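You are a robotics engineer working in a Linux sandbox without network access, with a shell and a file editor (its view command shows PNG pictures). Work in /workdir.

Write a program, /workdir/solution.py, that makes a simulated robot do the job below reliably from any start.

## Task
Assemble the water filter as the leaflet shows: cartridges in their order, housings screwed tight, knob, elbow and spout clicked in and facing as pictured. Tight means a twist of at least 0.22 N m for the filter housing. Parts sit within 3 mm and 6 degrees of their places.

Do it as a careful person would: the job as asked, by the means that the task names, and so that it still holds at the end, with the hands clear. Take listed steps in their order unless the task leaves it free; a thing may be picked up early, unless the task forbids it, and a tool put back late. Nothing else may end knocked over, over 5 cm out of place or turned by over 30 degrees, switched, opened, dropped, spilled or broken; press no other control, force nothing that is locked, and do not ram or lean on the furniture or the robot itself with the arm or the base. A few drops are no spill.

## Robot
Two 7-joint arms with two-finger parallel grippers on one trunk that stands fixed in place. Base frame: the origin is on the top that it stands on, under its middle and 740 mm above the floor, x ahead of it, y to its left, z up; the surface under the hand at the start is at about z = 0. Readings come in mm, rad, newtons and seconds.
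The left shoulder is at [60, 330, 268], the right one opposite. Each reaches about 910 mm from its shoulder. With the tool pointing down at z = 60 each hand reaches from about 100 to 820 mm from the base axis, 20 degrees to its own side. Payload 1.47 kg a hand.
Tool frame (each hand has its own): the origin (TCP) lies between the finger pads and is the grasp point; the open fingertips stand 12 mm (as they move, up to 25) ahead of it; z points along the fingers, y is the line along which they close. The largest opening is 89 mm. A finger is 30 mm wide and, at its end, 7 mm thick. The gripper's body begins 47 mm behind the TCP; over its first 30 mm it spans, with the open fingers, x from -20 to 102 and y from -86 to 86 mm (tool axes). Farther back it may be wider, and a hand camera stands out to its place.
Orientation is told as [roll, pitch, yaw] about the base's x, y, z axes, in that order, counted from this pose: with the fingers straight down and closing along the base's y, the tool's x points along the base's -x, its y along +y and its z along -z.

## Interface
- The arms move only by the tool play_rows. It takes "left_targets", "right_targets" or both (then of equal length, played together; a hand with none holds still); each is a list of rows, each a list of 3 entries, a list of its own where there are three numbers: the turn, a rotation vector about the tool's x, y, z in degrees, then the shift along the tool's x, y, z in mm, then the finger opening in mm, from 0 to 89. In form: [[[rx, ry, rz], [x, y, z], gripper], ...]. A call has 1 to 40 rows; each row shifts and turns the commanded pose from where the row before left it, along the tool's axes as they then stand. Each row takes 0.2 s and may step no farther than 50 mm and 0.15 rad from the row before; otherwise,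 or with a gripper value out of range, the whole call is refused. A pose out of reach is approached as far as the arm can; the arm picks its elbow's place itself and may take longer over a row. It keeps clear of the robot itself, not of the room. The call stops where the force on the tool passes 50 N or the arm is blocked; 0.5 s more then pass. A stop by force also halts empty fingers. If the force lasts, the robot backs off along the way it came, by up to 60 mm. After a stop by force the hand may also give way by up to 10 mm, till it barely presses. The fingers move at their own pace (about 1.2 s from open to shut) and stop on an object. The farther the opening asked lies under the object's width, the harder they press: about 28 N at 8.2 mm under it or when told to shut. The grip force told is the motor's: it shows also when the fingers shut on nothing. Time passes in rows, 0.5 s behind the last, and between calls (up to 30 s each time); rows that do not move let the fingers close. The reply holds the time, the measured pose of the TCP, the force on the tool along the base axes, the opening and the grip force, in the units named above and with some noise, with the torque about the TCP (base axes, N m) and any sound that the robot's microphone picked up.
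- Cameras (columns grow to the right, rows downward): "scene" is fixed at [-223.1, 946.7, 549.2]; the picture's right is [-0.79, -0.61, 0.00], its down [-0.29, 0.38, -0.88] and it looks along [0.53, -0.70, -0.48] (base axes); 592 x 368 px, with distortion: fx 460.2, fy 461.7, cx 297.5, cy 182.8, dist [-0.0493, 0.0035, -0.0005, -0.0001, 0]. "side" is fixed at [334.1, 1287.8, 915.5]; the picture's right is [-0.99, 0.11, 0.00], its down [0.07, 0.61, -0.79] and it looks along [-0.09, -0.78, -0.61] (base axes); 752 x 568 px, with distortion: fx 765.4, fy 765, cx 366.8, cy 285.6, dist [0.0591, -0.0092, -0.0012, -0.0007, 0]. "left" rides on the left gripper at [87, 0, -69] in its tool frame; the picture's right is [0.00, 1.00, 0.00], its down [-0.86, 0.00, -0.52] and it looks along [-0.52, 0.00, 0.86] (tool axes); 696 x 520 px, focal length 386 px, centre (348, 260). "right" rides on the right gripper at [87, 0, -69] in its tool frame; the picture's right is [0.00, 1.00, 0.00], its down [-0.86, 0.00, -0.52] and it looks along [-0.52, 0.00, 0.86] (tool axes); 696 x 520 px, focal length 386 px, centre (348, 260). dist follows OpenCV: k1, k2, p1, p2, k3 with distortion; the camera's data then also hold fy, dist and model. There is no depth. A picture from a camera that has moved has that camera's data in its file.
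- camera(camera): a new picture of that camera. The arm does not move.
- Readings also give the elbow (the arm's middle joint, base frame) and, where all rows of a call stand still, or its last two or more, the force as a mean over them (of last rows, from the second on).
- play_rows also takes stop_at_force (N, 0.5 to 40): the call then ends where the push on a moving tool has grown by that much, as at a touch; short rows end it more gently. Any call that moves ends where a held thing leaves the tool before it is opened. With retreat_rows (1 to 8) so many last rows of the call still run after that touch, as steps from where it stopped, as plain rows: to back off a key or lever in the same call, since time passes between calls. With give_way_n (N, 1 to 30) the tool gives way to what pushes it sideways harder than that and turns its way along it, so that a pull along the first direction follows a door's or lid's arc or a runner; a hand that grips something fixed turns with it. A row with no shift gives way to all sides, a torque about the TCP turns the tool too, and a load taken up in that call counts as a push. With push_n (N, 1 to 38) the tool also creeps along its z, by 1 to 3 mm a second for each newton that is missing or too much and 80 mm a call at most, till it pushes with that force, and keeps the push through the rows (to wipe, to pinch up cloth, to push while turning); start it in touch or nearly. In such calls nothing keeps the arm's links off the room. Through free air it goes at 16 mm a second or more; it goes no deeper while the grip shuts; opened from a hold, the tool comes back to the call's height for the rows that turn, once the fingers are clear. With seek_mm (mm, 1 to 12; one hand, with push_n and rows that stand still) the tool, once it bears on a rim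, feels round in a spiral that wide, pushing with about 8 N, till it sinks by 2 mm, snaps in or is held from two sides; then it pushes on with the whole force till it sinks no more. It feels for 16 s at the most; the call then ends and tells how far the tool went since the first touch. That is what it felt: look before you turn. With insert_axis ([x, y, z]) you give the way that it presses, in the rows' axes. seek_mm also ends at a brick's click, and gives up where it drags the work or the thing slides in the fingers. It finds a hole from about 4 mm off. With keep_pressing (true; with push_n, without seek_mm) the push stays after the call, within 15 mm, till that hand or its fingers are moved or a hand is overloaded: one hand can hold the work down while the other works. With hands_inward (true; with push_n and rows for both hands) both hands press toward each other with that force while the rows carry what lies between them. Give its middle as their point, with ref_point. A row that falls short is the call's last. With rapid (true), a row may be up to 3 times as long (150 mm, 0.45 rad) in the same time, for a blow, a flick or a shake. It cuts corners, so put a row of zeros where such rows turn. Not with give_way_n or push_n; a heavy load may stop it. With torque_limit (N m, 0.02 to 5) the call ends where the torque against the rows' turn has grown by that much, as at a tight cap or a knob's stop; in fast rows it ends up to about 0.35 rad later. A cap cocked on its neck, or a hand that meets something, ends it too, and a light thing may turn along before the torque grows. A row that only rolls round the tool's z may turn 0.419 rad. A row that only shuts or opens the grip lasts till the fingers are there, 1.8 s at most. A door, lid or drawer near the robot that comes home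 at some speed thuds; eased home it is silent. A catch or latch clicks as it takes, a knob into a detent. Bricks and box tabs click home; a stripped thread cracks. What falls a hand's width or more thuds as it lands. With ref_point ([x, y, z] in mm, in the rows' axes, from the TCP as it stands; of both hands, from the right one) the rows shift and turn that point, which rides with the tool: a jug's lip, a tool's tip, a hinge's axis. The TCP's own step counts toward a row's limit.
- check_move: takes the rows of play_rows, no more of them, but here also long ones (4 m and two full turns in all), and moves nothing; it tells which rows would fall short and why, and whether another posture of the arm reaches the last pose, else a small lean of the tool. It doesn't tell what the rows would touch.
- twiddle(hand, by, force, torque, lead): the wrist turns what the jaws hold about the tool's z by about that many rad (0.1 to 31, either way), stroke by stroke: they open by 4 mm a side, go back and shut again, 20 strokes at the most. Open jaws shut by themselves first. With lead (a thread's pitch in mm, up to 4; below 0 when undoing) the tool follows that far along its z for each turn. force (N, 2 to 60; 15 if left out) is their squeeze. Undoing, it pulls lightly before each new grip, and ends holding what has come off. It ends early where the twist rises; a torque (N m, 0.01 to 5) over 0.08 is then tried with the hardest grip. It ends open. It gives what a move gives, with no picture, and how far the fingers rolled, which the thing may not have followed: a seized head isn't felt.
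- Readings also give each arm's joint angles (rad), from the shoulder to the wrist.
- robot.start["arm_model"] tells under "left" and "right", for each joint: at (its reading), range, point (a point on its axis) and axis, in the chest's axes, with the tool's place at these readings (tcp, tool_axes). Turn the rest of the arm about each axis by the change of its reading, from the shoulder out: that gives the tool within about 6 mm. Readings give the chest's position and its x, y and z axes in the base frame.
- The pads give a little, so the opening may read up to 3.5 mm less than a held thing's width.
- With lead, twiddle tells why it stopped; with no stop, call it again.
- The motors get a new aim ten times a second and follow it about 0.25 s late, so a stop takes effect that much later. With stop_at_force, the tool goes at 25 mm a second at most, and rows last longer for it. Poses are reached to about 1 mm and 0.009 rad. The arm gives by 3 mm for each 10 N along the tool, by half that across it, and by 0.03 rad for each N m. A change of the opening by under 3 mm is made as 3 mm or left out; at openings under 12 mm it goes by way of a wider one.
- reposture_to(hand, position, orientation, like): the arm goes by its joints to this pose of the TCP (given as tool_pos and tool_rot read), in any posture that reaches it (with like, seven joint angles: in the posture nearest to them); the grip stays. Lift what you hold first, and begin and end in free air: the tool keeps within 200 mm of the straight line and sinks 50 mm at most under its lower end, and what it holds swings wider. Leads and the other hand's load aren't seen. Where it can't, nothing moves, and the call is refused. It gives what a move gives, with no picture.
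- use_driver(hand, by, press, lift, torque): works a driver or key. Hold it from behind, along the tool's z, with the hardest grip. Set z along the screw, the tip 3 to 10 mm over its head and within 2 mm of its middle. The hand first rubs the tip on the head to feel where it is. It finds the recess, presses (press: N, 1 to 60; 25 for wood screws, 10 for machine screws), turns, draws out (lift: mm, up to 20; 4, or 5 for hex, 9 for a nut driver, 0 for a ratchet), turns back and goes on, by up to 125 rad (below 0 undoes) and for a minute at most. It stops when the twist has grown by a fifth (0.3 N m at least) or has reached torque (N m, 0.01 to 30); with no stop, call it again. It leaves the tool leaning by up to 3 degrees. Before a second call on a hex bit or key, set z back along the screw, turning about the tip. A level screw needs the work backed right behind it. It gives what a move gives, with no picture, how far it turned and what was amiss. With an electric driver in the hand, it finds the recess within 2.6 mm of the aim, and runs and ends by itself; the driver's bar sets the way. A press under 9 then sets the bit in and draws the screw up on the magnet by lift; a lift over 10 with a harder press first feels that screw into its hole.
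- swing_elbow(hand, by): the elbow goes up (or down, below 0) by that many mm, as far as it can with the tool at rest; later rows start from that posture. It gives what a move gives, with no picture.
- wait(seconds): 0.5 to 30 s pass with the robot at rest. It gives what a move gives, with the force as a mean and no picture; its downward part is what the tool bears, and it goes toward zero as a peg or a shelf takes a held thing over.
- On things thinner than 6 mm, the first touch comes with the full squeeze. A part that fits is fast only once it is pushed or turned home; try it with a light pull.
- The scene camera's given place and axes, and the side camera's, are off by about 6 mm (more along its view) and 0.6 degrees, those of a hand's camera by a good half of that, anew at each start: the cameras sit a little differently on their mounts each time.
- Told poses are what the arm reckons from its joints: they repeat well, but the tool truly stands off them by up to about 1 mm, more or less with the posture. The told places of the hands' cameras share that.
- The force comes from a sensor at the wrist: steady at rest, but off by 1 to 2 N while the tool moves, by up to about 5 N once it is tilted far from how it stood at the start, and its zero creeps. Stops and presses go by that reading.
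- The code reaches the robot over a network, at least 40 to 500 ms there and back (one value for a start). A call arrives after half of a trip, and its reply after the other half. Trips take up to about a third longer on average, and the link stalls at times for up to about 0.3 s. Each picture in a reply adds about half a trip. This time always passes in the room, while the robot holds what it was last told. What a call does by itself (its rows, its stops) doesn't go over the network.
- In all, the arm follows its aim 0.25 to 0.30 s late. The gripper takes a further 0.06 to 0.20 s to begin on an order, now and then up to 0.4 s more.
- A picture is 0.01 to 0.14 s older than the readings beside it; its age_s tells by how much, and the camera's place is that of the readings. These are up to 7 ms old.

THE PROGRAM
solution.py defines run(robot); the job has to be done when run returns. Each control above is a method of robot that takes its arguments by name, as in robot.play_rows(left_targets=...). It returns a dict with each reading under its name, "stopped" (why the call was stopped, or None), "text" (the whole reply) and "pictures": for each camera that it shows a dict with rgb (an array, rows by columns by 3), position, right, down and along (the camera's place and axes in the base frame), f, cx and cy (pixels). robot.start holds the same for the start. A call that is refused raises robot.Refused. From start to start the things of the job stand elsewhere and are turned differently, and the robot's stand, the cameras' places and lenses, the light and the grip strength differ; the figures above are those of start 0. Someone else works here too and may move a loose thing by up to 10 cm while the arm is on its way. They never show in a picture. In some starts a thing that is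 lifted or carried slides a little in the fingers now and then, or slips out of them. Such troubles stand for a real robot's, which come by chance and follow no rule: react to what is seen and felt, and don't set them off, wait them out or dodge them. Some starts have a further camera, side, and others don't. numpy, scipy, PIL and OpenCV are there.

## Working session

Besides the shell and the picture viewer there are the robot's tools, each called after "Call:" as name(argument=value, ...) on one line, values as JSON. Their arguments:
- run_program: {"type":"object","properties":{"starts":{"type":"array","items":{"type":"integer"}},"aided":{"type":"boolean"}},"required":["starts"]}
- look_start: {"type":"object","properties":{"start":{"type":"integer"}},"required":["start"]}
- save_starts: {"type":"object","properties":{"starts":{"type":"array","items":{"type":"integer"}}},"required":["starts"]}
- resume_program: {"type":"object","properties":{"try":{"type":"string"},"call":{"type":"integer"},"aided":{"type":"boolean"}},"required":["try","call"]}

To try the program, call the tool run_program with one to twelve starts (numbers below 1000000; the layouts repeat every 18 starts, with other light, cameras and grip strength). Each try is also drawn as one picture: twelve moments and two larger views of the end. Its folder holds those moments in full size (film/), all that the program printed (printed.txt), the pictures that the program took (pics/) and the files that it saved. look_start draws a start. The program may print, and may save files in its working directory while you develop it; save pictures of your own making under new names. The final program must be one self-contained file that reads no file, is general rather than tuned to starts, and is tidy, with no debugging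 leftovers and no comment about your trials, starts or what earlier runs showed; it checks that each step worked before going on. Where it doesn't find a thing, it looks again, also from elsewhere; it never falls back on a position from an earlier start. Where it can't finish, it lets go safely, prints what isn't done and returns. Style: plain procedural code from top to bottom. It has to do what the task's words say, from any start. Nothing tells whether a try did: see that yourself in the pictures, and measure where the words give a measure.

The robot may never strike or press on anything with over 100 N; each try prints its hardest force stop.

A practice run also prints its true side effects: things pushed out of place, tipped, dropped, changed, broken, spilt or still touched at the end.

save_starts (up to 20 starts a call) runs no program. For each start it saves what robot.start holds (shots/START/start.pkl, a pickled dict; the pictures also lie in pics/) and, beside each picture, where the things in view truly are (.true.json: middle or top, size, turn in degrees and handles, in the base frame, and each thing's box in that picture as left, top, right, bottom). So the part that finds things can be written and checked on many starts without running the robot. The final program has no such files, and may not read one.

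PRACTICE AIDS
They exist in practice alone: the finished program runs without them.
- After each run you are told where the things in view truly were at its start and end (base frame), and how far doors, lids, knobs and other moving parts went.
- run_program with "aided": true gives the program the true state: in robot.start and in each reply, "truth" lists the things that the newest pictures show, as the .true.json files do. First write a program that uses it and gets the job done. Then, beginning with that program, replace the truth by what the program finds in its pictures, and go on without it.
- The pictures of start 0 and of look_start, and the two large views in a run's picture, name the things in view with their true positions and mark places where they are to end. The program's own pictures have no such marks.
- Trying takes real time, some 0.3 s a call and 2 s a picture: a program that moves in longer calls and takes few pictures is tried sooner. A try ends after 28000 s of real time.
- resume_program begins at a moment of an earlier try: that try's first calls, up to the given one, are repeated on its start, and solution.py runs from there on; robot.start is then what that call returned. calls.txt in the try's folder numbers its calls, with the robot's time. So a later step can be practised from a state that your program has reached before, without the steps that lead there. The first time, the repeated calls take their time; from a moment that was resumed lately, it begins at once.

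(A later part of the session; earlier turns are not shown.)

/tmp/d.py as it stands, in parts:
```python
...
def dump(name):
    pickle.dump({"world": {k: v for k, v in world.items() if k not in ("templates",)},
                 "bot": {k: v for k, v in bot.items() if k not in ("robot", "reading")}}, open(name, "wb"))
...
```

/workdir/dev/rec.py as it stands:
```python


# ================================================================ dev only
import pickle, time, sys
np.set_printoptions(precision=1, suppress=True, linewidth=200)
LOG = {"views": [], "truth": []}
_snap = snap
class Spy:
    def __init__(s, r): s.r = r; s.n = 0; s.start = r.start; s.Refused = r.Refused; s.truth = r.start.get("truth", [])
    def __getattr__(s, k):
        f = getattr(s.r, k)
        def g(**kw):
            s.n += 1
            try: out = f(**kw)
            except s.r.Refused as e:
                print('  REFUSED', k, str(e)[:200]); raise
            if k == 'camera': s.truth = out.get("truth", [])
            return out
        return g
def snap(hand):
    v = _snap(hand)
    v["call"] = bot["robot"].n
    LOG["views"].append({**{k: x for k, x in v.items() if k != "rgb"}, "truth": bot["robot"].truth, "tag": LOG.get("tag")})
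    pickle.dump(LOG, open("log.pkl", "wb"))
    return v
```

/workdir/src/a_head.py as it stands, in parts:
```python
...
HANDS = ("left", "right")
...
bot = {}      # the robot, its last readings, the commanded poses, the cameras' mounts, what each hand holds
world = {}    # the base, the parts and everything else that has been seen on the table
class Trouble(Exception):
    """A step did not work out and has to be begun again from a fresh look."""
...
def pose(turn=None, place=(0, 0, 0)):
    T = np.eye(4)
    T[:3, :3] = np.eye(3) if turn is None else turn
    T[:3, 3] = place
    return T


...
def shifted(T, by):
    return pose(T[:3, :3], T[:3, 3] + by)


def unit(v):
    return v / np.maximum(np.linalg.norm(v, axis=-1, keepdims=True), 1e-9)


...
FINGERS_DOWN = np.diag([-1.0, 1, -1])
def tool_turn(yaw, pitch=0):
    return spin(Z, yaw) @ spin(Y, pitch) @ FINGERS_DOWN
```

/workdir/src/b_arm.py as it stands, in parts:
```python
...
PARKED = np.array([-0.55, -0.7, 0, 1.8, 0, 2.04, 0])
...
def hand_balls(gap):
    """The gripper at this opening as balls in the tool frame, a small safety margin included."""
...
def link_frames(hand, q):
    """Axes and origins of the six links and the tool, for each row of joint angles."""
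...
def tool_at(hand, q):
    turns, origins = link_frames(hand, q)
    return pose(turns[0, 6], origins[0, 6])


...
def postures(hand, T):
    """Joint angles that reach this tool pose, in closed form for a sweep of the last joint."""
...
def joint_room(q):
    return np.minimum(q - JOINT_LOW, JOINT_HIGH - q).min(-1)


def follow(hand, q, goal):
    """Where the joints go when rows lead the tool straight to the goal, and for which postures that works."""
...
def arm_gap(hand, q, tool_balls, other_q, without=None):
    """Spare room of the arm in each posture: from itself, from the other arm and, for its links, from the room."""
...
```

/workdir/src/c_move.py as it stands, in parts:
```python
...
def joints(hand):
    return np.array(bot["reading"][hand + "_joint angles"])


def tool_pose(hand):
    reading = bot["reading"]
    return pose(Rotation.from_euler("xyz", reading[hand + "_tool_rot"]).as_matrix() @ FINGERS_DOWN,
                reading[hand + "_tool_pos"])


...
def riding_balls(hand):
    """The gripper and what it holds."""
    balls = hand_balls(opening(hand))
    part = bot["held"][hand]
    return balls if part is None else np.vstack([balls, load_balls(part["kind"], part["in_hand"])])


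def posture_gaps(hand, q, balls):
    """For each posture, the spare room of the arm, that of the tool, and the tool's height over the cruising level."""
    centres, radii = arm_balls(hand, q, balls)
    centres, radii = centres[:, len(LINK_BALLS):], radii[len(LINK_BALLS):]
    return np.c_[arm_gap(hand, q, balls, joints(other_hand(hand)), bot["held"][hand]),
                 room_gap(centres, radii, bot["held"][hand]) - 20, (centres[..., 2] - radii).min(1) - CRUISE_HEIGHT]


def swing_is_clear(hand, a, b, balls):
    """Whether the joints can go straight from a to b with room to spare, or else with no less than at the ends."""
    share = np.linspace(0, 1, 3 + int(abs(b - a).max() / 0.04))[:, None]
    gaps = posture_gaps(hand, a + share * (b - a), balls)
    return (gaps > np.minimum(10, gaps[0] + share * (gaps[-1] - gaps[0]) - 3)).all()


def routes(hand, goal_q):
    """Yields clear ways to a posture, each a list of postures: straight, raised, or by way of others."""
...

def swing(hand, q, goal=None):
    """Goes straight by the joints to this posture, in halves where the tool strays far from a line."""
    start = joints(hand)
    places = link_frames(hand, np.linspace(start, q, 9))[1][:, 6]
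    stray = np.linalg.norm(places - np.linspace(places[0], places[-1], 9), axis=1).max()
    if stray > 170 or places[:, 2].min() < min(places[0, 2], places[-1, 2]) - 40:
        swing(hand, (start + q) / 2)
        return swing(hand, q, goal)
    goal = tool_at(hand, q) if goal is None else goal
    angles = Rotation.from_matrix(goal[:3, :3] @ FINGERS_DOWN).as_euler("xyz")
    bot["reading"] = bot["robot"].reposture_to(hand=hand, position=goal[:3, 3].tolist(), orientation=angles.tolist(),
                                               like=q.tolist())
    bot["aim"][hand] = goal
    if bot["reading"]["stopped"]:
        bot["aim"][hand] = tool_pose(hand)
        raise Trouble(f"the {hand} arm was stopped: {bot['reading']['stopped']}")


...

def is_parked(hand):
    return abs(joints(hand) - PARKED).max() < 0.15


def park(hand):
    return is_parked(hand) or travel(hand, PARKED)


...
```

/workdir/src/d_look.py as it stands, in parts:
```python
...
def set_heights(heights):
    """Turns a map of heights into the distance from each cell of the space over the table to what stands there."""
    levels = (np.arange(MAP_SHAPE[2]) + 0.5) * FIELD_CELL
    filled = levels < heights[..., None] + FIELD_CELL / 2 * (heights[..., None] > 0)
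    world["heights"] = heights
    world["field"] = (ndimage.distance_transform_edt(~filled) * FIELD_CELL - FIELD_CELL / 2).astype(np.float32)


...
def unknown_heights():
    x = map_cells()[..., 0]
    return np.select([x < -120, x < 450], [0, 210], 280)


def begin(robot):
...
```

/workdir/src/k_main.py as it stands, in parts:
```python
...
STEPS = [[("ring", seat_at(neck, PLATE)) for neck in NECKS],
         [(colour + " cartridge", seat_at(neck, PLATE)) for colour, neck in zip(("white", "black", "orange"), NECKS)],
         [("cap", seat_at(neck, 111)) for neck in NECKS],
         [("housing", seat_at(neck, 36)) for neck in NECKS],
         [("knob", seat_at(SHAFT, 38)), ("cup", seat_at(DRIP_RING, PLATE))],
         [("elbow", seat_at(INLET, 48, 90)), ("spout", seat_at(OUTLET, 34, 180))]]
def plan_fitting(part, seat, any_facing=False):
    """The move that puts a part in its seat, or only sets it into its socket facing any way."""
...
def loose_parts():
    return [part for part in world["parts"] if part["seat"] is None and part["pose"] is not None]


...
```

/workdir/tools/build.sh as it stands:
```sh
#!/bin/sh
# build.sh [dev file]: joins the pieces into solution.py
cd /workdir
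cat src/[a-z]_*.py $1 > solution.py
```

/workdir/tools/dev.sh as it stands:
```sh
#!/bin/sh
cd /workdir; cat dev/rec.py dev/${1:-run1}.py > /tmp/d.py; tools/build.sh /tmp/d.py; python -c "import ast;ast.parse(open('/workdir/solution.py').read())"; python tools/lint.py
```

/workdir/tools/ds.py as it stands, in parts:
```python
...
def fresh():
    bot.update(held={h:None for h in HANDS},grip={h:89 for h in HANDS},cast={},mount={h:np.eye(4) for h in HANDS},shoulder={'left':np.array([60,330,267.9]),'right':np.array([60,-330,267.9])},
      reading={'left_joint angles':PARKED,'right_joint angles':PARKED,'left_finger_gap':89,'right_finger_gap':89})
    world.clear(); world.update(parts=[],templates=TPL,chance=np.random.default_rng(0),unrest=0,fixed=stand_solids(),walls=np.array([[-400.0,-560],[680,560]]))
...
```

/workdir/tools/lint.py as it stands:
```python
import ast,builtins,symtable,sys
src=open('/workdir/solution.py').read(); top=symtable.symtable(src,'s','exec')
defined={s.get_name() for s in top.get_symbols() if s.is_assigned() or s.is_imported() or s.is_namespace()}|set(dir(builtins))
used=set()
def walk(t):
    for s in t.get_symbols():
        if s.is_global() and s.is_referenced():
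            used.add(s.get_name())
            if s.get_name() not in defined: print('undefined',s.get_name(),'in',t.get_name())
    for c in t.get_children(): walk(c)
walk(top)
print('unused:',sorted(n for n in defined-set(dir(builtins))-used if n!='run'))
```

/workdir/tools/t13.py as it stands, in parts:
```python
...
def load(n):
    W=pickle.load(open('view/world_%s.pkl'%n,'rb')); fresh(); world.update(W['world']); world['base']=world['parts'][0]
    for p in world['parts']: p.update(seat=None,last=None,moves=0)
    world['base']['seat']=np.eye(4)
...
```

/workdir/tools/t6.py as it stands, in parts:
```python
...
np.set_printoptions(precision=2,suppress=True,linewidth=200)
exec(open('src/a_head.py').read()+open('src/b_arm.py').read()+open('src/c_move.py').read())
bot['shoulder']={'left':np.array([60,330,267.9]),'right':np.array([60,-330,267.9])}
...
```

Call:
run_program(starts=[0], aided=true)

```text
start 0: the program ran to its end; ended at 658 s after 413 calls; force stops 0; side effects: none; picture: runs/017_start0/film.png
truly, at the start (base frame, mm): filter base middle [245.0, 195.0, 29.0], turned -90.0 degrees; sealing ring middle [87.0, 475.0, 13.0], turned 89.0 degrees; sediment cartridge middle [324.0, 412.0, 43.0], turned 39.0 degrees; cartridge cap middle [412.0, 353.0, 6.0], turned 79.0 degrees; sealing ring middle [170.0, 474.0, 13.0], turned 89.0 degrees; carbon cartridge middle [420.0, 601.0, 43.0], turned -13.0 degrees; cartridge cap middle [135.0, 229.0, 6.0], turned -2.0 degrees; sealing ring middle [253.0, 473.0, 13.0], turned 89.0 degrees; mineral cartridge middle [16.0, 472.0, 43.0], turned 65.0 degrees; cartridge cap middle [387.0, 287.0, 6.0], turned -178.0 degrees; drip cup middle [366.0, 12.0, 10.0], turned 165.0 degrees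; filter housing middle [416.0, 147.0, 26.0], turned 124.0 degrees; filter housing middle [488.0, -121.0, 26.0], turned -112.0 degrees; filter housing middle [71.0, -108.0, 26.0], turned -42.0 degrees; filter spout middle [327.0, -146.0, 88.0], turned -94.0 degrees; inlet elbow middle [353.0, 134.0, 8.0], turned 112.0 degrees
truly, at the end (base frame, mm): filter base middle [245.0, 195.0, 29.0], turned -90.0 degrees; sealing ring middle [88.0, 475.0, 13.0], turned 92.0 degrees; sediment cartridge middle [324.0, 412.0, 43.0], turned 39.0 degrees; cartridge cap middle [412.0, 353.0, 6.0], turned 79.0 degrees; sealing ring middle [266.0, 213.0, 34.0], turned -1.0 degrees; carbon cartridge middle [420.0, 601.0, 43.0], turned -13.0 degrees; cartridge cap middle [135.0, 229.0, 6.0], turned -2.0 degrees; sealing ring middle [265.0, 296.0, 34.0], turned 45.0 degrees; mineral cartridge middle [16.0, 472.0, 43.0], turned 65.0 degrees; cartridge cap middle [387.0, 287.0, 6.0], turned -178.0 degrees; drip cup middle [366.0, 12.0, 10.0], turned 165.0 degrees; filter housing middle [416.0, 147.0, 26.0], turned 124.0 degrees; filter housing middle [488.0, -121.0, 26.0], turned -112.0 degrees; filter housing middle [71.0, -108.0, 26.0], turned -42.0 degrees; filter spout middle [327.0, -146.0, 88.0], turned -94.0 degrees; inlet elbow middle [353.0, 134.0, 8.0], turned 112.0 degrees
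```

```bash
cd /workdir; grep -v '^ *$' runs/017_start0/printed.txt | grep -v found | cut -c1-170 | head -70
```

```text
#89 t123 calibrated left 0.87 [245.5 194.7 0.0] 0.04
#89 t123 calibrated right 0.88 [245.1 195.0 0.0] 0.02
#89 t123 == MOVE ring left seat 5.41 lean 0>0 [253.6 472.5 13.6] -> [265.0 295.0 51.0]
#94 t145 look_again ring 0.98 [-0.5 0.0 0.2] 0.26
#98 t157 grip ring 8.80 [-0.0 -0.0 -0.5]
#103 t164 in hand ring 0.78 0.78 [0.3 -0.2 -0.0] [-0.0 -0.1 0.1]
#103 t164 aim ring [-0.1 0.1 0.1] [-0.2 -0.3 -0.4]
#106 t169 in hand ring 0.79 0.79 [-0.3 0.4 0.1] [-0.2 -0.0 -0.1]
#106 t169 aim ring [-0.0 -0.0 0.1] [-0.2 0.1 -0.3]
#109 t173   over [0.1 0.2 -0.4]
#110 t175   felt 0 [0.0 0.0 0.0] -2.06 [1.5 -0.1 -2.1]
#116 t184 seated? ring 0.72 [-0.1 0.4 -0.7] 0.05 0
#116 t184 == MOVE ring left seat 5.78 lean 0>0 [170.4 473.5 13.7] -> [265.1 212.8 51.2]
#119 t189 look_again ring 0.96 [-0.7 -0.3 0.1] 0.19
#123 t201 grip ring 10.00 [0.1 -0.0 -0.2]
#127 t207 in hand ring 0.67 0.83 [0.4 -0.0 0.4] [0.9 -1.2 0.1]
#127 t207 aim ring [0.1 0.3 -0.2] [-0.6 -0.4 0.1]
#130 t212 in hand ring 0.77 0.77 [-0.5 0.2 0.0] [0.0 0.0 -0.2]
#130 t212 aim ring [0.1 0.1 -0.1] [-0.4 0.0 0.2]
#133 t216   over [-0.7 -0.2 0.7]
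#134 t218   felt 0 [0.0 0.0 0.0] -0.97 [-0.6 0.1 -1.0]
#140 t227 seated? ring 0.94 [1.3 0.2 -0.9] 0.81 0
#140 t227 == MOVE ring left seat 5.86 lean 0>0 [87.7 474.5 13.4] -> [265.2 131.0 51.2]
#144 t234 look_again ring 0.95 [-0.1 0.4 0.1] 0.21
#148 t246 grip ring 8.40 [0.0 0.0 -0.3]
the left arm has no clear way with the ring
#162 t258 in hand ring 0.83 0.90 [0.4 -0.4 -0.5] [0.7 -0.2 0.1]
#165 t268 put down ring [-0.6 -0.4 0.4]
#169 t274 == MOVE ring left seat 5.82 lean 0>0 [87.7 474.5 13.4] -> [265.2 131.0 51.2]
#172 t277 look_again ring 0.96 [-0.1 -1.3 0.2] 0.18
#176 t288 grip ring 8.80 [0.1 -0.1 -0.2]
the left arm has no clear way with the ring
#191 t301 in hand ring 0.68 0.87 [0.3 -0.3 -1.1] [1.2 0.2 0.0]
#194 t311 put down ring [0.1 -0.2 1.4]
#198 t317 == MOVE ring left seat 5.93 lean 0>0 [87.7 474.5 13.4] -> [265.2 131.0 51.2]
#201 t320 look_again ring 0.96 [0.1 -0.5 0.2] 0.26
#205 t332 grip ring 8.80 [0.0 0.3 -0.1]
the left arm has no clear way with the ring
#217 t343 in hand ring 0.52 0.87 [-0.1 0.3 0.9] [0.7 4.3 -0.1]
#220 t353 put down ring [-1.5 -0.1 -0.2]
#224 t359 == MOVE ring left seat 6.32 lean 0>0 [87.7 474.5 13.4] -> [265.2 131.0 51.2]
#227 t362 look_again ring 0.96 [-2.3 -0.7 0.1] 0.22
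#231 t374 grip ring 10.00 [0.4 0.1 -0.3]
the left arm has no clear way with the ring
#246 t386 in hand ring 0.90 0.90 [-0.1 -0.5 -0.3] [0.4 -0.1 -0.1]
#249 t396 put down ring [-0.1 0.2 0.4]
#253 t402 == MOVE ring left seat 5.93 lean 0>0 [87.7 474.5 13.4] -> [265.2 131.0 51.2]
#256 t404 look_again ring 0.92 [1.4 0.7 0.2] 0.27
#260 t416 grip ring 8.80 [0.2 -0.4 -0.2]
the left arm has no clear way with the ring
#272 t427 in hand ring 0.86 0.86 [0.2 -0.0 -0.1] [0.2 -0.1 0.1]
#275 t436 put down ring [0.2 0.4 0.2]
#279 t442 == MOVE ring left seat 6.45 lean 0>0 [87.7 474.5 13.4] -> [265.2 131.0 51.2]
#282 t445 look_again ring 0.97 [0.2 -0.4 0.2] 0.20
#286 t457 grip ring 10.00 [0.2 0.2 0.0]
the left arm has no clear way with the ring
#298 t468 in hand ring 0.88 0.88 [-0.5 -0.0 -0.1] [0.1 -0.0 -0.2]
#301 t477 put down ring [0.2 0.1 0.1]
#305 t484 == MOVE ring left seat 7.06 lean 0>0 [87.7 474.5 13.4] -> [265.2 131.0 51.2]
#308 t486 look_again ring 0.97 [-0.1 0.2 0.2] 0.29
#312 t498 grip ring 10.00 [0.0 0.0 -0.2]
the left arm has no clear way with the ring
#326 t514 in hand ring 0.89 0.89 [-0.6 0.0 -0.1] [0.1 -0.1 -0.2]
#329 t523 put down ring [0.2 0.2 0.3]
#333 t529 == MOVE ring left seat 6.44 lean 0>0 [87.7 474.5 13.4] -> [265.2 131.0 51.2]
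#336 t532 look_again ring 0.97 [0.4 0.3 0.2] 0.25
#340 t544 grip ring 9.20 [-0.1 0.1 -0.1]
the left arm has no clear way with the ring
#352 t554 in hand ring 0.86 0.86 [0.3 0.2 -0.0] [0.2 -0.1 0.1]
#355 t564 put down ring [-0.2 0.7 0.1]
```

```bash
cd /workdir && cat > tools/st.py <<'EOF'
exec(open('/workdir/tools/ds.py').read())
def note(*a): print(*a)
def loadstate(f):
    S=pickle.load(open(f,'rb')); fresh(); world.update(S['world']); bot.update(S['bot'])
EOF
cat > /tmp/t.py <<'EOF'
exec(open('/workdir/tools/st.py').read())
loadstate('runs/017_start0/state_140.pkl')
part=[p for p in loose_parts() if p['kind']=='ring'][0]
plan=plan_fitting(part,STEPS[0][2][1])
q=plan['take'][1]
for T in plan['take'][2][1:]: q=follow('left',q,T)[0][0]
print(q,plan['leave'][1]); print(plan['take'][2][2][:3,3],plan['leave'][2][0][:3,3])
part.update(pose=None,in_hand=plan['in_hand']); bot['held']['left']=part
bot['reading']={'left_joint angles':q,'right_joint angles':PARKED,'left_finger_gap':9,'right_finger_gap':89}
balls=riding_balls('left'); g=plan['leave'][1]
print(posture_gaps('left',np.linspace(q,g,12),balls))
for h in (60,100,150):
    for a in (q,g):
        hi,f=follow('left',a,shifted(tool_at('left',a),h*Z)); print(h,f,hi,posture_gaps('left',hi,balls))
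t=time.time(); print(next(routes('left',g),None),time.time()-t)
t=time.time(); posture_gaps('left',np.linspace(q,g,1),balls); print(time.time()-t)
t=time.time(); posture_gaps('left',np.linspace(q,g,50),balls); print(time.time()-t)
EOF
python /tmp/t.py; sed -n 148,163p runs/017_start0/calls.txt | cut -c1-200
```

```text
[-0.03 -0.82 -0.85  2.77  2.48 -1.1  -0.61] [ 0.57 -0.53  0.28  2.77  0.18  0.9   0.17]
[ 93.1  494.83 144.8 ] [254.67 112.78 144.73]
[[ 27.    20.71 -14.17]
 [ 27.    24.    -9.71]
 [ 27.    24.    18.11]
 [ 27.    24.    59.03]
 [ 27.    24.   100.4 ]
 [ 27.    24.   130.34]
 [ 27.    -6.31 140.63]
 [ 27.    -2.05 128.64]
 [ 27.    24.    97.7 ]
 [ 27.    24.    56.12]
 [ 27.    24.    15.05]
 [ 27.    19.38 -14.27]]
60 [ True] [[-0.04 -0.89 -0.72  2.64  2.58 -1.29 -0.64]] [[27.   24.   45.83]]
60 [ True] [[ 0.57 -0.63  0.25  2.65  0.16  1.11  0.17]] [[27.   24.   45.73]]
100 [ True] [[-0.04 -0.9  -0.66  2.54  2.63 -1.4  -0.66]] [[27.   24.   85.83]]
100 [ True] [[ 0.56 -0.66  0.23  2.55  0.15  1.24  0.17]] [[27.   24.   85.73]]
150 [ True] [[-0.02 -0.88 -0.61  2.41  2.69 -1.53 -0.67]] [[ 27.    24.   135.83]]
150 [ True] [[ 0.55 -0.67  0.21  2.42  0.13  1.38  0.17]] [[ 27.    24.   135.73]]
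[array([-0.04, -0.89, -0.72,  2.64,  2.58, -1.29, -0.64]), array([ 0.57, -0.63,  0.25,  2.65,  0.16,  1.11,  0.17]), array([ 0.57, -0.53,  0.28,  2.77,  0.18,  0.9 ,  0.17])] 0.08186483383178711
0.0015327930450439453
0.014346599578857422
148 257.3 s reposture_to
149 258.5 s reposture_to
150 258.8 s camera
151 260.1 s play_rows
152 265.5 s play_rows
153 268.2 s play_rows
154 269.6 s play_rows
155 270.7 s play_rows
156 272.7 s play_rows
157 274.3 s play_rows
158 275.4 s reposture_to
159 276.6 s play_rows
160 276.8 s camera
161 278.2 s play_rows
162 283.5 s play_rows
163 286.8 s play_rows
```

```bash
cd /workdir && grep -n REFUSED runs/017_start0/printed.txt | cut -c1-260 | head -12;  grep -c REFUSED runs/017_start0/printed.txt; sed -n 138,149p runs/017_start0/calls.txt | tr '\n' ';'; grep -h REFUSED runs/01[35]*/printed.txt | cut -c1-200 | sort | uniq -c
```

```text
1:  REFUSED reposture_to it found no way there; nothing moved
2:  REFUSED reposture_to it found no way there; nothing moved
3:  REFUSED reposture_to it found no way there; nothing moved
4:  REFUSED reposture_to it found no way there; nothing moved
5:  REFUSED reposture_to it found no way there; nothing moved
6:  REFUSED reposture_to it found no way there; nothing moved
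49:  REFUSED reposture_to it found no way there; nothing moved
50:  REFUSED reposture_to it found no way there; nothing moved
51:  REFUSED reposture_to it found no way there; nothing moved
52:  REFUSED reposture_to it found no way there; nothing moved
53:  REFUSED reposture_to it found no way there; nothing moved
54:  REFUSED reposture_to it found no way there; nothing moved
61
138 234.1 s camera;139 235.5 s play_rows;140 240.9 s play_rows;141 244.3 s play_rows;142 245.8 s play_rows;143 247.6 s play_rows;144 249.9 s play_rows;145 251.2 s reposture_to;146 252.6 s reposture_to;147 255.4 s reposture_to;148 257.3 s reposture_to;149 258.5 s reposture_to;     20   REFUSED reposture_to it found no way there; nothing moved
```

```bash
cd /workdir && cat > dev/swing.py <<'EOF'

def note(*a): pass
def run(robot):
    begin(robot); rng=np.random.default_rng(int(abs(robot.start['left_tool_pos'][0])*10)); out=[]
    for h in HANDS: park(h)
    hand='left'; balls=hand_balls(89)
    def go(q):
        a=joints(hand); T=tool_at(hand,q); t=bot['reading']['time_s']
        try:
            bot['reading']=robot.reposture_to(hand=hand,position=T[:3,3].tolist(),orientation=Rotation.from_matrix(T[:3,:3]@FINGERS_DOWN).as_euler('xyz').tolist(),like=q.tolist())
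            out.append((a,q,joints(hand),bot['reading']['time_s']-t,bot['reading']['stopped'])); return True
        except robot.Refused as e:
            out.append((a,q,None,0,str(e))); return False
    done=0
    while len(out)<330 and done<150:
        if rng.random()<0.6:
            T=pose(tool_turn(rng.uniform(0,360),rng.choice([0,0,30,45])),[rng.uniform(80,500),rng.uniform(-100,550),rng.uniform(300,400)])
            qs=postures(hand,T)
            if not len(qs): continue
            q=qs[rng.integers(len(qs))]
        else: q=joints(hand)+rng.normal(size=7)*rng.uniform(0.1,0.7)
        if joint_room(q)<0.1 or posture_gaps(hand,q,balls).min()<12 or link_frames(hand,q)[1][:,4:,0].min()<-150: continue
        if not swing_is_clear(hand,joints(hand),q,balls): continue
        done+=go(q)
    pickle.dump(out,open('swings.pkl','wb')); print(len(out),done)
    print(' '*3000)
EOF
tools/dev.sh swing >/dev/null
```

```text
(no output)
```

Call:
run_program(starts=[0])

```text
start 0: the program ran to its end; ended at 407 s after 158 calls; force stops 0; side effects: none; picture: runs/018_start0/film.png
truly, at the start (base frame, mm): filter base middle [245.0, 195.0, 29.0], turned -90.0 degrees; sealing ring middle [87.0, 475.0, 13.0], turned 89.0 degrees; sediment cartridge middle [324.0, 412.0, 43.0], turned 39.0 degrees; cartridge cap middle [412.0, 353.0, 6.0], turned 79.0 degrees; sealing ring middle [170.0, 474.0, 13.0], turned 89.0 degrees; carbon cartridge middle [420.0, 601.0, 43.0], turned -13.0 degrees; cartridge cap middle [135.0, 229.0, 6.0], turned -2.0 degrees; sealing ring middle [253.0, 473.0, 13.0], turned 89.0 degrees; mineral cartridge middle [16.0, 472.0, 43.0], turned 65.0 degrees; cartridge cap middle [387.0, 287.0, 6.0], turned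 -178.0 degrees; drip cup middle [366.0, 12.0, 10.0], turned 165.0 degrees; filter housing middle [416.0, 147.0, 26.0], turned 124.0 degrees; filter housing middle [488.0, -121.0, 26.0], turned -112.0 degrees; filter housing middle [71.0, -108.0, 26.0], turned -42.0 degrees; filter spout middle [327.0, -146.0, 88.0], turned -94.0 degrees; inlet elbow middle [353.0, 134.0, 8.0], turned 112.0 degrees
truly, at the end (base frame, mm): filter base middle [245.0, 195.0, 29.0], turned -90.0 degrees; sealing ring middle [87.0, 475.0, 13.0], turned 89.0 degrees; sediment cartridge middle [324.0, 412.0, 43.0], turned 39.0 degrees; cartridge cap middle [412.0, 353.0, 6.0], turned 79.0 degrees; sealing ring middle [170.0, 474.0, 13.0], turned 89.0 degrees; carbon cartridge middle [420.0, 601.0, 43.0], turned -13.0 degrees; cartridge cap middle [135.0, 229.0, 6.0], turned -2.0 degrees; sealing ring middle [253.0, 473.0, 13.0], turned 89.0 degrees; mineral cartridge middle [16.0, 472.0, 43.0], turned 65.0 degrees; cartridge cap middle [387.0, 287.0, 6.0], turned -178.0 degrees; drip cup middle [366.0, 12.0, 10.0], turned 165.0 degrees; filter housing middle [416.0, 147.0, 26.0], turned 124.0 degrees; filter housing middle [488.0, -121.0, 26.0], turned -112.0 degrees; filter housing middle [71.0, -108.0, 26.0], turned -42.0 degrees; filter spout middle [327.0, -146.0, 88.0], turned -94.0 degrees; inlet elbow middle [353.0, 134.0, 8.0], turned 112.0 degrees
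```

```bash
cd /workdir; cat > /tmp/t.py <<'EOF'
exec(open('/workdir/tools/st.py').read())
S=pickle.load(open('runs/018_start0/swings.pkl','rb')); fresh(); set_heights(unknown_heights())
rows=[]
for a,q,b,t,msg in S:
    Q=np.linspace(a,q,41); R,O=link_frames('left',Q); P=O[:,6]
    stray=np.linalg.norm(P-np.linspace(P[0],P[-1],41),axis=1).max()
    d=unit(P[-1]-P[0]); s=np.clip((P-P[0])@d,0,np.linalg.norm(P[-1]-P[0])); seg=np.linalg.norm(P-P[0]-s[:,None]*d,axis=1).max()
    sink=min(P[0,2],P[-1,2])-P[:,2].min()
    g=arm_gap('left',Q,hand_balls(89),PARKED).min()
    rows.append((b is not None,stray,seg,sink,g,abs(q-a).max(),-1 if b is None else abs(b-q).max(),t,*q))
A=np.array(rows); ok=A[:,0]>0
print(len(A),ok.sum()); print('accepted: pct',np.percentile(A[ok][:,1:8],[0,50,90,100],axis=0))
print('far from like',(A[ok,6]>0.1).sum()); print(A[ok&(A[:,6]>0.1)][:15,1:8])
sus=~ok&(A[:,2]<190)&(A[:,3]<45); print('refused w/o reason',sus.sum(),'of',(~ok).sum()); print(A[sus][:25,1:])
EOF
python /tmp/t.py
```

```text
152 150
accepted: pct [[  0.39   0.27   0.   -19.04   0.13   0.     1.1 ]
 [ 22.21  18.35   0.    27.     0.54   0.04   2.  ]
 [283.83 242.17   0.85  27.     3.56   0.12   5.42]
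 [584.26 583.18  89.01  27.     5.43   2.82   7.7 ]]
far from like 20
[[ 35.21  34.74   0.    27.     0.43   0.43   1.4 ]
 [  9.87   9.38   0.    18.81   0.42   0.11   2.1 ]
 [ 56.57  55.22   0.    26.69   1.1    2.82   7.7 ]
 [  0.62   0.62   0.    27.     0.21   0.17   1.3 ]
 [  7.33   7.32   0.    27.     0.38   0.13   1.4 ]
 [ 39.04  38.47   0.    27.     0.85   0.18   1.9 ]
 [ 52.08  48.42   0.    27.     0.5    0.27   2.3 ]
 [ 66.08  58.63   0.    27.     0.95   0.13   2.8 ]
 [275.68 274.41   0.    27.     3.41   0.12   4.8 ]
 [  7.43   7.16   0.    27.     0.26   0.13   1.3 ]
 [ 42.98  42.64   0.    27.     0.78   0.13   1.8 ]
 [ 17.95  17.93   0.    27.     0.45   0.14   1.4 ]
 [  8.14   7.01   0.    25.87   0.32   0.58   1.7 ]
 [ 11.19  10.45   0.   -19.04   1.15   0.11   2.3 ]
 [  4.71   4.5    0.    27.     0.18   0.12   1.3 ]]
refused w/o reason 2 of 2
[[49.96 45.58  0.   14.1   0.61 -1.    0.   -0.5   0.45  1.46  1.44  1.15  0.83 -1.85]
 [11.18  8.3   0.   27.    0.83 -1.    0.   -0.62  0.1   1.76  1.81 -1.86  1.93 -1.99]]
```

```bash
cd /workdir && cat > dev/swing.py <<'EOF'

def note(*a): pass
def run(robot):
    bot.update(robot=robot,reading=robot.start,shoulder={'left':np.array([60,330,267.9]),'right':np.array([60,-330,267.9])})
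    np.set_printoptions(precision=2)
    hand='left'
    def go(q):
        a=joints(hand); T=tool_at(hand,q); t=bot['reading']['time_s']
        try:
            bot['reading']=robot.reposture_to(hand=hand,position=T[:3,3].tolist(),orientation=Rotation.from_matrix(T[:3,:3]@FINGERS_DOWN).as_euler('xyz').tolist(),like=q.tolist())
            print('ok',q,'err %.2f'%abs(joints(hand)-q).max(),'%.1f s'%(bot['reading']['time_s']-t),T[:3,3].round()); return True
        except robot.Refused as e:
            print('NO',q,T[:3,3].round()); return False
    print(joints(hand))
    a=np.array([-0.04, -0.89, -0.72,  2.64,  2.58, -1.29, -0.64]); b=np.array([ 0.57, -0.63,  0.25,  2.65,  0.16,  1.11,  0.17])
    go(a)
    if not go(b):
        for s in np.linspace(0,1,9)[1:]: go(a+s*(b-a))
    go(np.array([ 0.57, -0.53,  0.28,  2.77,  0.18,  0.9 ,  0.17]))
    print(' '*3000)
EOF
tools/dev.sh swing >/dev/null
```

```text
(no output)
```

Call:
resume_program(try="017_start0", call=144, aided=true)

```text
start 0: the program ran to its end; ended at 263 s after 11 calls; force stops 0; side effects: wf ring0 is still touched; picture: runs/019_start0/film.png
truly, at the start (base frame, mm): filter base middle [245.0, 195.0, 29.0], turned -90.0 degrees; sealing ring middle [87.0, 475.0, 13.0], turned 89.0 degrees; sediment cartridge middle [324.0, 412.0, 43.0], turned 39.0 degrees; cartridge cap middle [412.0, 353.0, 6.0], turned 79.0 degrees; sealing ring middle [170.0, 474.0, 13.0], turned 89.0 degrees; carbon cartridge middle [420.0, 601.0, 43.0], turned -13.0 degrees; cartridge cap middle [135.0, 229.0, 6.0], turned -2.0 degrees; sealing ring middle [253.0, 473.0, 13.0], turned 89.0 degrees; mineral cartridge middle [16.0, 472.0, 43.0], turned 65.0 degrees; cartridge cap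 middle [387.0, 287.0, 6.0], turned -178.0 degrees; drip cup middle [366.0, 12.0, 10.0], turned 165.0 degrees; filter housing middle [416.0, 147.0, 26.0], turned 124.0 degrees; filter housing middle [488.0, -121.0, 26.0], turned -112.0 degrees; filter housing middle [71.0, -108.0, 26.0], turned -42.0 degrees; filter spout middle [327.0, -146.0, 88.0], turned -94.0 degrees; inlet elbow middle [353.0, 134.0, 8.0], turned 112.0 degrees
truly, at the end (base frame, mm): filter base middle [245.0, 195.0, 29.0], turned -90.0 degrees; sealing ring middle [264.0, 132.0, 121.0], turned -105.0 degrees; sediment cartridge middle [324.0, 412.0, 43.0], turned 39.0 degrees; cartridge cap middle [412.0, 353.0, 6.0], turned 79.0 degrees; sealing ring middle [265.0, 213.0, 34.0], turned -2.0 degrees; carbon cartridge middle [420.0, 601.0, 43.0], turned -13.0 degrees; cartridge cap middle [135.0, 229.0, 6.0], turned -2.0 degrees; sealing ring middle [266.0, 295.0, 34.0], turned 44.0 degrees; mineral cartridge middle [16.0, 472.0, 43.0], turned 65.0 degrees; cartridge cap middle [387.0, 287.0, 6.0], turned -178.0 degrees; drip cup middle [366.0, 12.0, 10.0], turned 165.0 degrees; filter housing middle [416.0, 147.0, 26.0], turned 124.0 degrees; filter housing middle [488.0, -121.0, 26.0], turned -112.0 degrees; filter housing middle [71.0, -108.0, 26.0], turned -42.0 degrees; filter spout middle [327.0, -146.0, 88.0], turned -94.0 degrees; inlet elbow middle [353.0, 134.0, 8.0], turned 112.0 degrees
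```

```bash
cd /workdir; grep -v '^ *$' runs/019_start0/printed.txt
```

```text
[ 0.02 -0.88 -0.87  2.77  2.44 -1.14 -0.55]
ok [-0.04 -0.89 -0.72  2.64  2.58 -1.29 -0.64] err 0.01 1.2 s [ 95. 495. 206.]
NO [ 0.57 -0.63  0.25  2.65  0.16  1.11  0.17] [254. 112. 205.]
ok [ 0.04 -0.86 -0.6   2.64  2.28 -0.99 -0.54] err 0.01 1.5 s [180. 582. 226.]
ok [ 0.11 -0.82 -0.48  2.64  1.98 -0.69 -0.44] err 0.01 1.3 s [298. 609. 290.]
ok [ 0.19 -0.79 -0.36  2.64  1.67 -0.39 -0.34] err 0.02 1.3 s [417. 547. 363.]
ok [ 0.27 -0.76 -0.23  2.65  1.37 -0.09 -0.23] err 0.03 1.4 s [491. 410. 406.]
ok [ 0.34 -0.73 -0.11  2.65  1.07  0.21 -0.13] err 0.01 1.3 s [492. 248. 397.]
ok [ 0.42 -0.7   0.01  2.65  0.77  0.51 -0.03] err 0.00 2.1 s [427. 123. 340.]
ok [ 0.49 -0.66  0.13  2.65  0.46  0.81  0.07] err 0.00 1.3 s [332.  78. 264.]
ok [ 0.57 -0.63  0.25  2.65  0.16  1.11  0.17] err 0.01 2.0 s [254. 112. 205.]
ok [ 0.57 -0.53  0.28  2.77  0.18  0.9   0.17] err 0.01 1.2 s [253. 113. 143.]
```

```bash
cd /workdir && cat >> /tmp/t.py <<'EOF'
print()
for a,q,b,t,msg in S:
    if b is None or abs(b-q).max()>0.2: print('from',a,'like',q,'room %.2f'%joint_room(q),'\n   got',b, 'tool',tool_at('left',q)[:3,3].round())
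EOF
python /tmp/t.py | tail -18
```

```text
refused w/o reason 2 of 2
[[49.96 45.58  0.   14.1   0.61 -1.    0.   -0.5   0.45  1.46  1.44  1.15  0.83 -1.85]
 [11.18  8.3   0.   27.    0.83 -1.    0.   -0.62  0.1   1.76  1.81 -1.86  1.93 -1.99]]

from [-0.43  0.27  1.98  1.38  0.54  1.31 -1.73] like [-0.5   0.45  1.46  1.44  1.15  0.83 -1.85] room 1.20 
   got None tool [ 463. -155.  642.]
from [-0.45  0.64  2.52  1.13  0.15  1.06 -1.68] like [-0.01  1.01  2.94  1.31 -0.09  0.74 -1.57] room 0.11 
   got [-0.27  0.96  2.85  1.3   0.35  0.76 -1.79] tool [ 93. 198. 998.]
from [-1.09  0.3   2.25  1.62 -1.78  2.18 -2.82] like [-0.62  0.1   1.76  1.81 -1.86  1.93 -1.99] room 1.07 
   got None tool [481.  82. 612.]
from [ 1.99  0.86 -2.86  2.04  0.4   1.79 -0.06] like [ 2.45  1.29 -2.8   2.26  0.7   0.69  0.15] room 0.25 
   got [ 1.12 -0.57  0.02  1.77  1.77 -1.38 -1.55] tool [356. 280. 684.]
from [ 1.58  0.46 -2.08  1.98 -1.42 -1.28  1.25] like [ 1.75  0.96 -2.39  1.54 -1.09 -1.51  1.  ] room 0.15 
   got [ 2.01  0.76 -2.29  1.57 -1.36 -1.27  0.89] tool [376. -89. 622.]
from [-0.38  1.08  2.29  2.14 -1.01  1.71  1.84] like [-0.46  1.4   2.55  2.21 -1.02  1.6   1.95] room 0.51 
   got [-1.04  1.03  2.55  2.27 -0.55  1.17  1.59] tool [207. -14. 438.]
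from [ 2.48 -0.74 -1.61  1.4  -0.17  2.03  1.04] like [ 2.28 -0.96 -1.05  1.29 -0.08  1.91  1.  ] room 0.54 
   got [ 2.14 -0.72 -1.25  1.28  0.18  1.93  0.78] tool [385. 133. 548.]
```

```bash
cd /workdir && python - <<'EOF'
p='src/c_move.py'; s=open(p).read()
a=s.index('def swing(hand'); b=s.index('def is_parked')
s=s[:a]+'''def swing(hand, q, goal=None, halvings=2):
    """Goes straight by the joints to this posture, in halves where the tool strays far from a line or the robot refuses.

    Tells whether it got there.
    """
    start = joints(hand)
    places = link_frames(hand, np.linspace(start, q, 9))[1][:, 6]
    stray = np.linalg.norm(places - np.linspace(places[0], places[-1], 9), axis=1).max()
    if stray > 130 or places[:, 2].min() < min(places[0, 2], places[-1, 2]) - 35:
        return swing(hand, (start + q) / 2) and swing(hand, q, goal)
    goal = tool_at(hand, q) if goal is None else goal
    angles = Rotation.from_matrix(goal[:3, :3] @ FINGERS_DOWN).as_euler("xyz")
    try:
        bot["reading"] = bot["robot"].reposture_to(hand=hand, position=goal[:3, 3].tolist(), orientation=angles.tolist(),
                                                   like=q.tolist())
    except bot["robot"].Refused:
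        note("refused", start, q)
        return halvings > 0 and swing(hand, (start + q) / 2, None, halvings - 1) and swing(hand, q, goal, halvings - 1)
    bot["aim"][hand] = goal
    if bot["reading"]["stopped"]:
        bot["aim"][hand] = tool_pose(hand)
        raise Trouble(f"the {hand} arm was stopped: {bot['reading']['stopped']}")
    if abs(joints(hand) - q).max() > 0.15: note("other posture", q, joints(hand))
    return abs(joints(hand) - q).max() < 0.4


def travel(hand, q, goal=None):
    """Brings the arm to a posture by a clear way. Tells whether it got there."""
    for attempt in range(4):
        route = next(islice(routes(hand, q), attempt, None), None) or next(routes(hand, q), None)
        if route is None:
            return False
        if all(swing(hand, via) for via in route[:-1]) and swing(hand, q, goal):
            return True
    return False


'''+s[b:]
open(p,'w').write(s)
p='dev/rec.py'; s=open(p).read()
s=s.replace("""            s.n += 1
            try: out = f(**kw)
            except s.r.Refused as e:
                print('  REFUSED', k, str(e)[:200]); raise
""","""            try: out = f(**kw)
            except s.r.Refused as e:
                if k != 'reposture_to': print('  REFUSED', k, str(e)[:200])
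                raise
            s.n += 1
""")
open(p,'w').write(s)
EOF
cat > tools/log.sh <<'EOF'
#!/bin/sh
# log.sh run [grep -v pattern]
grep -v '^ *$' /workdir/runs/$1/printed.txt | grep -Ev "${2:-^#[0-9]+ t[0-9]+ found}" | cut -c1-${W:-170}
EOF
chmod +x tools/log.sh; tools/dev.sh
```

```text
unused: ['time']
```

Call:
run_program(starts=[0,15,9], aided=true)

```text
start 0: the program ran to its end; ended at 914 s after 439 calls; force stops 0; side effects: none; picture: runs/020_start0/film.png
truly, at the start (base frame, mm): filter base middle [245.0, 195.0, 29.0], turned -90.0 degrees; sealing ring middle [87.0, 475.0, 13.0], turned 89.0 degrees; sediment cartridge middle [324.0, 412.0, 43.0], turned 39.0 degrees; cartridge cap middle [412.0, 353.0, 6.0], turned 79.0 degrees; sealing ring middle [170.0, 474.0, 13.0], turned 89.0 degrees; carbon cartridge middle [420.0, 601.0, 43.0], turned -13.0 degrees; cartridge cap middle [135.0, 229.0, 6.0], turned -2.0 degrees; sealing ring middle [253.0, 473.0, 13.0], turned 89.0 degrees; mineral cartridge middle [16.0, 472.0, 43.0], turned 65.0 degrees; cartridge cap middle [387.0, 287.0, 6.0], turned -178.0 degrees; drip cup middle [366.0, 12.0, 10.0], turned 165.0 degrees; filter housing middle [416.0, 147.0, 26.0], turned 124.0 degrees; filter housing middle [488.0, -121.0, 26.0], turned -112.0 degrees; filter housing middle [71.0, -108.0, 26.0], turned -42.0 degrees; filter spout middle [327.0, -146.0, 88.0], turned -94.0 degrees; inlet elbow middle [353.0, 134.0, 8.0], turned 112.0 degrees
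truly, at the end (base frame, mm): filter base middle [245.0, 195.0, 29.0], turned -90.0 degrees; sealing ring middle [264.0, 130.0, 34.0], turned -31.0 degrees; sediment cartridge middle [265.0, 295.0, 75.0], turned 24.0 degrees; cartridge cap middle [265.0, 213.0, 117.0], turned 2.0 degrees; sealing ring middle [265.0, 213.0, 34.0], turned 0.0 degrees; carbon cartridge middle [265.0, 213.0, 75.0], turned -73.0 degrees; cartridge cap middle [266.0, 131.0, 117.0], turned 80.0 degrees; sealing ring middle [265.0, 295.0, 34.0], turned 45.0 degrees; mineral cartridge middle [265.0, 131.0, 75.0], turned 63.0 degrees; cartridge cap middle [265.0, 295.0, 117.0], turned -178.0 degrees; drip cup middle [366.0, 12.0, 10.0], turned 165.0 degrees; filter housing middle [265.0, 213.0, 86.0], turned -117.0 degrees; filter housing middle [265.0, 295.0, 86.0], turned -36.0 degrees; filter housing middle [71.0, -108.0, 26.0], turned -42.0 degrees; filter spout middle [327.0, -146.0, 88.0], turned -94.0 degrees; inlet elbow middle [353.0, 134.0, 8.0], turned 112.0 degrees

start 15: the program ran to its end; ended at 722 s after 359 calls; force stops 0; side effects: none; picture: runs/020_start15/film.png
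truly, at the start (base frame, mm): filter base middle [287.0, 335.0, 29.0], turned -92.0 degrees; sealing ring middle [262.0, 654.0, 13.0], turned 85.0 degrees; sediment cartridge middle [140.0, 626.0, 43.0], turned 71.0 degrees; cartridge cap middle [116.0, 510.0, 6.0], turned -78.0 degrees; sealing ring middle [345.0, 646.0, 13.0], turned 85.0 degrees; carbon cartridge middle [444.0, 562.0, 43.0], turned -29.0 degrees; cartridge cap middle [321.0, 734.0, 6.0], turned 135.0 degrees; sealing ring middle [427.0, 639.0, 13.0], turned 85.0 degrees; mineral cartridge middle [143.0, 407.0, 43.0], turned -22.0 degrees; cartridge cap middle [454.0, 189.0, 6.0], turned -119.0 degrees; drip cup middle [402.0, 419.0, 10.0], turned 67.0 degrees; filter housing middle [446.0, 303.0, 26.0], turned 104.0 degrees; filter housing middle [46.0, 144.0, 26.0], turned -180.0 degrees; filter housing middle [548.0, 50.0, 26.0], turned 166.0 degrees; filter spout middle [394.0, 86.0, 88.0], turned -79.0 degrees; inlet elbow middle [548.0, -25.0, 8.0], turned -161.0 degrees
truly, at the end (base frame, mm): filter base middle [287.0, 335.0, 29.0], turned -91.0 degrees; sealing ring middle [305.0, 272.0, 34.0], turned 27.0 degrees; sediment cartridge middle [309.0, 435.0, 75.0], turned 26.0 degrees; cartridge cap middle [305.0, 270.0, 117.0], turned -110.0 degrees; sealing ring middle [307.0, 352.0, 34.0], turned 111.0 degrees; carbon cartridge middle [307.0, 352.0, 75.0], turned -60.0 degrees; cartridge cap middle [308.0, 353.0, 117.0], turned 74.0 degrees; sealing ring middle [308.0, 434.0, 34.0], turned 64.0 degrees; mineral cartridge middle [305.0, 270.0, 75.0], turned 6.0 degrees; cartridge cap middle [309.0, 435.0, 117.0], turned -127.0 degrees; drip cup middle [402.0, 419.0, 10.0], turned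 67.0 degrees; filter housing middle [309.0, 435.0, 86.0], turned 76.0 degrees; filter housing middle [46.0, 144.0, 26.0], turned -180.0 degrees; filter housing middle [548.0, 50.0, 26.0], turned 166.0 degrees; filter spout middle [394.0, 86.0, 88.0], turned -79.0 degrees; inlet elbow middle [548.0, -25.0, 8.0], turned -161.0 degrees

start 9: the program ran to its end; ended at 1319 s after 680 calls; force stops 0; side effects: none; picture: runs/020_start9/film.png
truly, at the start (base frame, mm): filter base middle [314.0, 138.0, 29.0], turned -87.0 degrees; sealing ring middle [286.0, 482.0, 13.0], turned 81.0 degrees; sediment cartridge middle [435.0, 314.0, 43.0], turned 175.0 degrees; cartridge cap middle [127.0, 247.0, 6.0], turned -166.0 degrees; sealing ring middle [368.0, 469.0, 13.0], turned 81.0 degrees; carbon cartridge middle [485.0, 288.0, 43.0], turned -86.0 degrees; cartridge cap middle [217.0, 370.0, 6.0], turned 114.0 degrees; sealing ring middle [450.0, 456.0, 13.0], turned 81.0 degrees; mineral cartridge middle [179.0, 571.0, 43.0], turned 58.0 degrees; cartridge cap middle [455.0, 382.0, 6.0], turned -53.0 degrees; drip cup middle [470.0, 17.0, 10.0], turned -164.0 degrees; filter housing middle [277.0, -93.0, 50.0], turned 100.0 degrees; filter housing middle [139.0, -18.0, 26.0], turned 32.0 degrees; filter housing middle [490.0, -120.0, 26.0], turned 6.0 degrees; filter spout middle [363.0, -170.0, 88.0], turned -91.0 degrees; inlet elbow middle [270.0, -237.0, 8.0], turned 91.0 degrees
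truly, at the end (base frame, mm): filter base middle [314.0, 140.0, 29.0], turned -87.0 degrees; sealing ring middle [337.0, 77.0, 34.0], turned -57.0 degrees; sediment cartridge middle [327.0, 241.0, 75.0], turned 162.0 degrees; cartridge cap middle [337.0, 76.0, 117.0], turned -138.0 degrees; sealing ring middle [328.0, 240.0, 34.0], turned 41.0 degrees; carbon cartridge middle [333.0, 158.0, 75.0], turned -14.0 degrees; cartridge cap middle [333.0, 158.0, 117.0], turned 42.0 degrees; sealing ring middle [334.0, 158.0, 34.0], turned -1.0 degrees; mineral cartridge middle [338.0, 77.0, 75.0], turned -31.0 degrees; cartridge cap middle [328.0, 241.0, 117.0], turned -49.0 degrees; drip cup middle [470.0, 17.0, 10.0], turned -164.0 degrees; filter housing middle [328.0, 241.0, 86.0], turned 69.0 degrees; filter housing middle [123.0, 546.0, 50.0], turned -136.0 degrees; filter housing middle [333.0, 159.0, 86.0], turned 103.0 degrees; filter spout middle [363.0, -170.0, 88.0], turned -91.0 degrees; inlet elbow middle [270.0, -237.0, 8.0], turned 91.0 degrees
```

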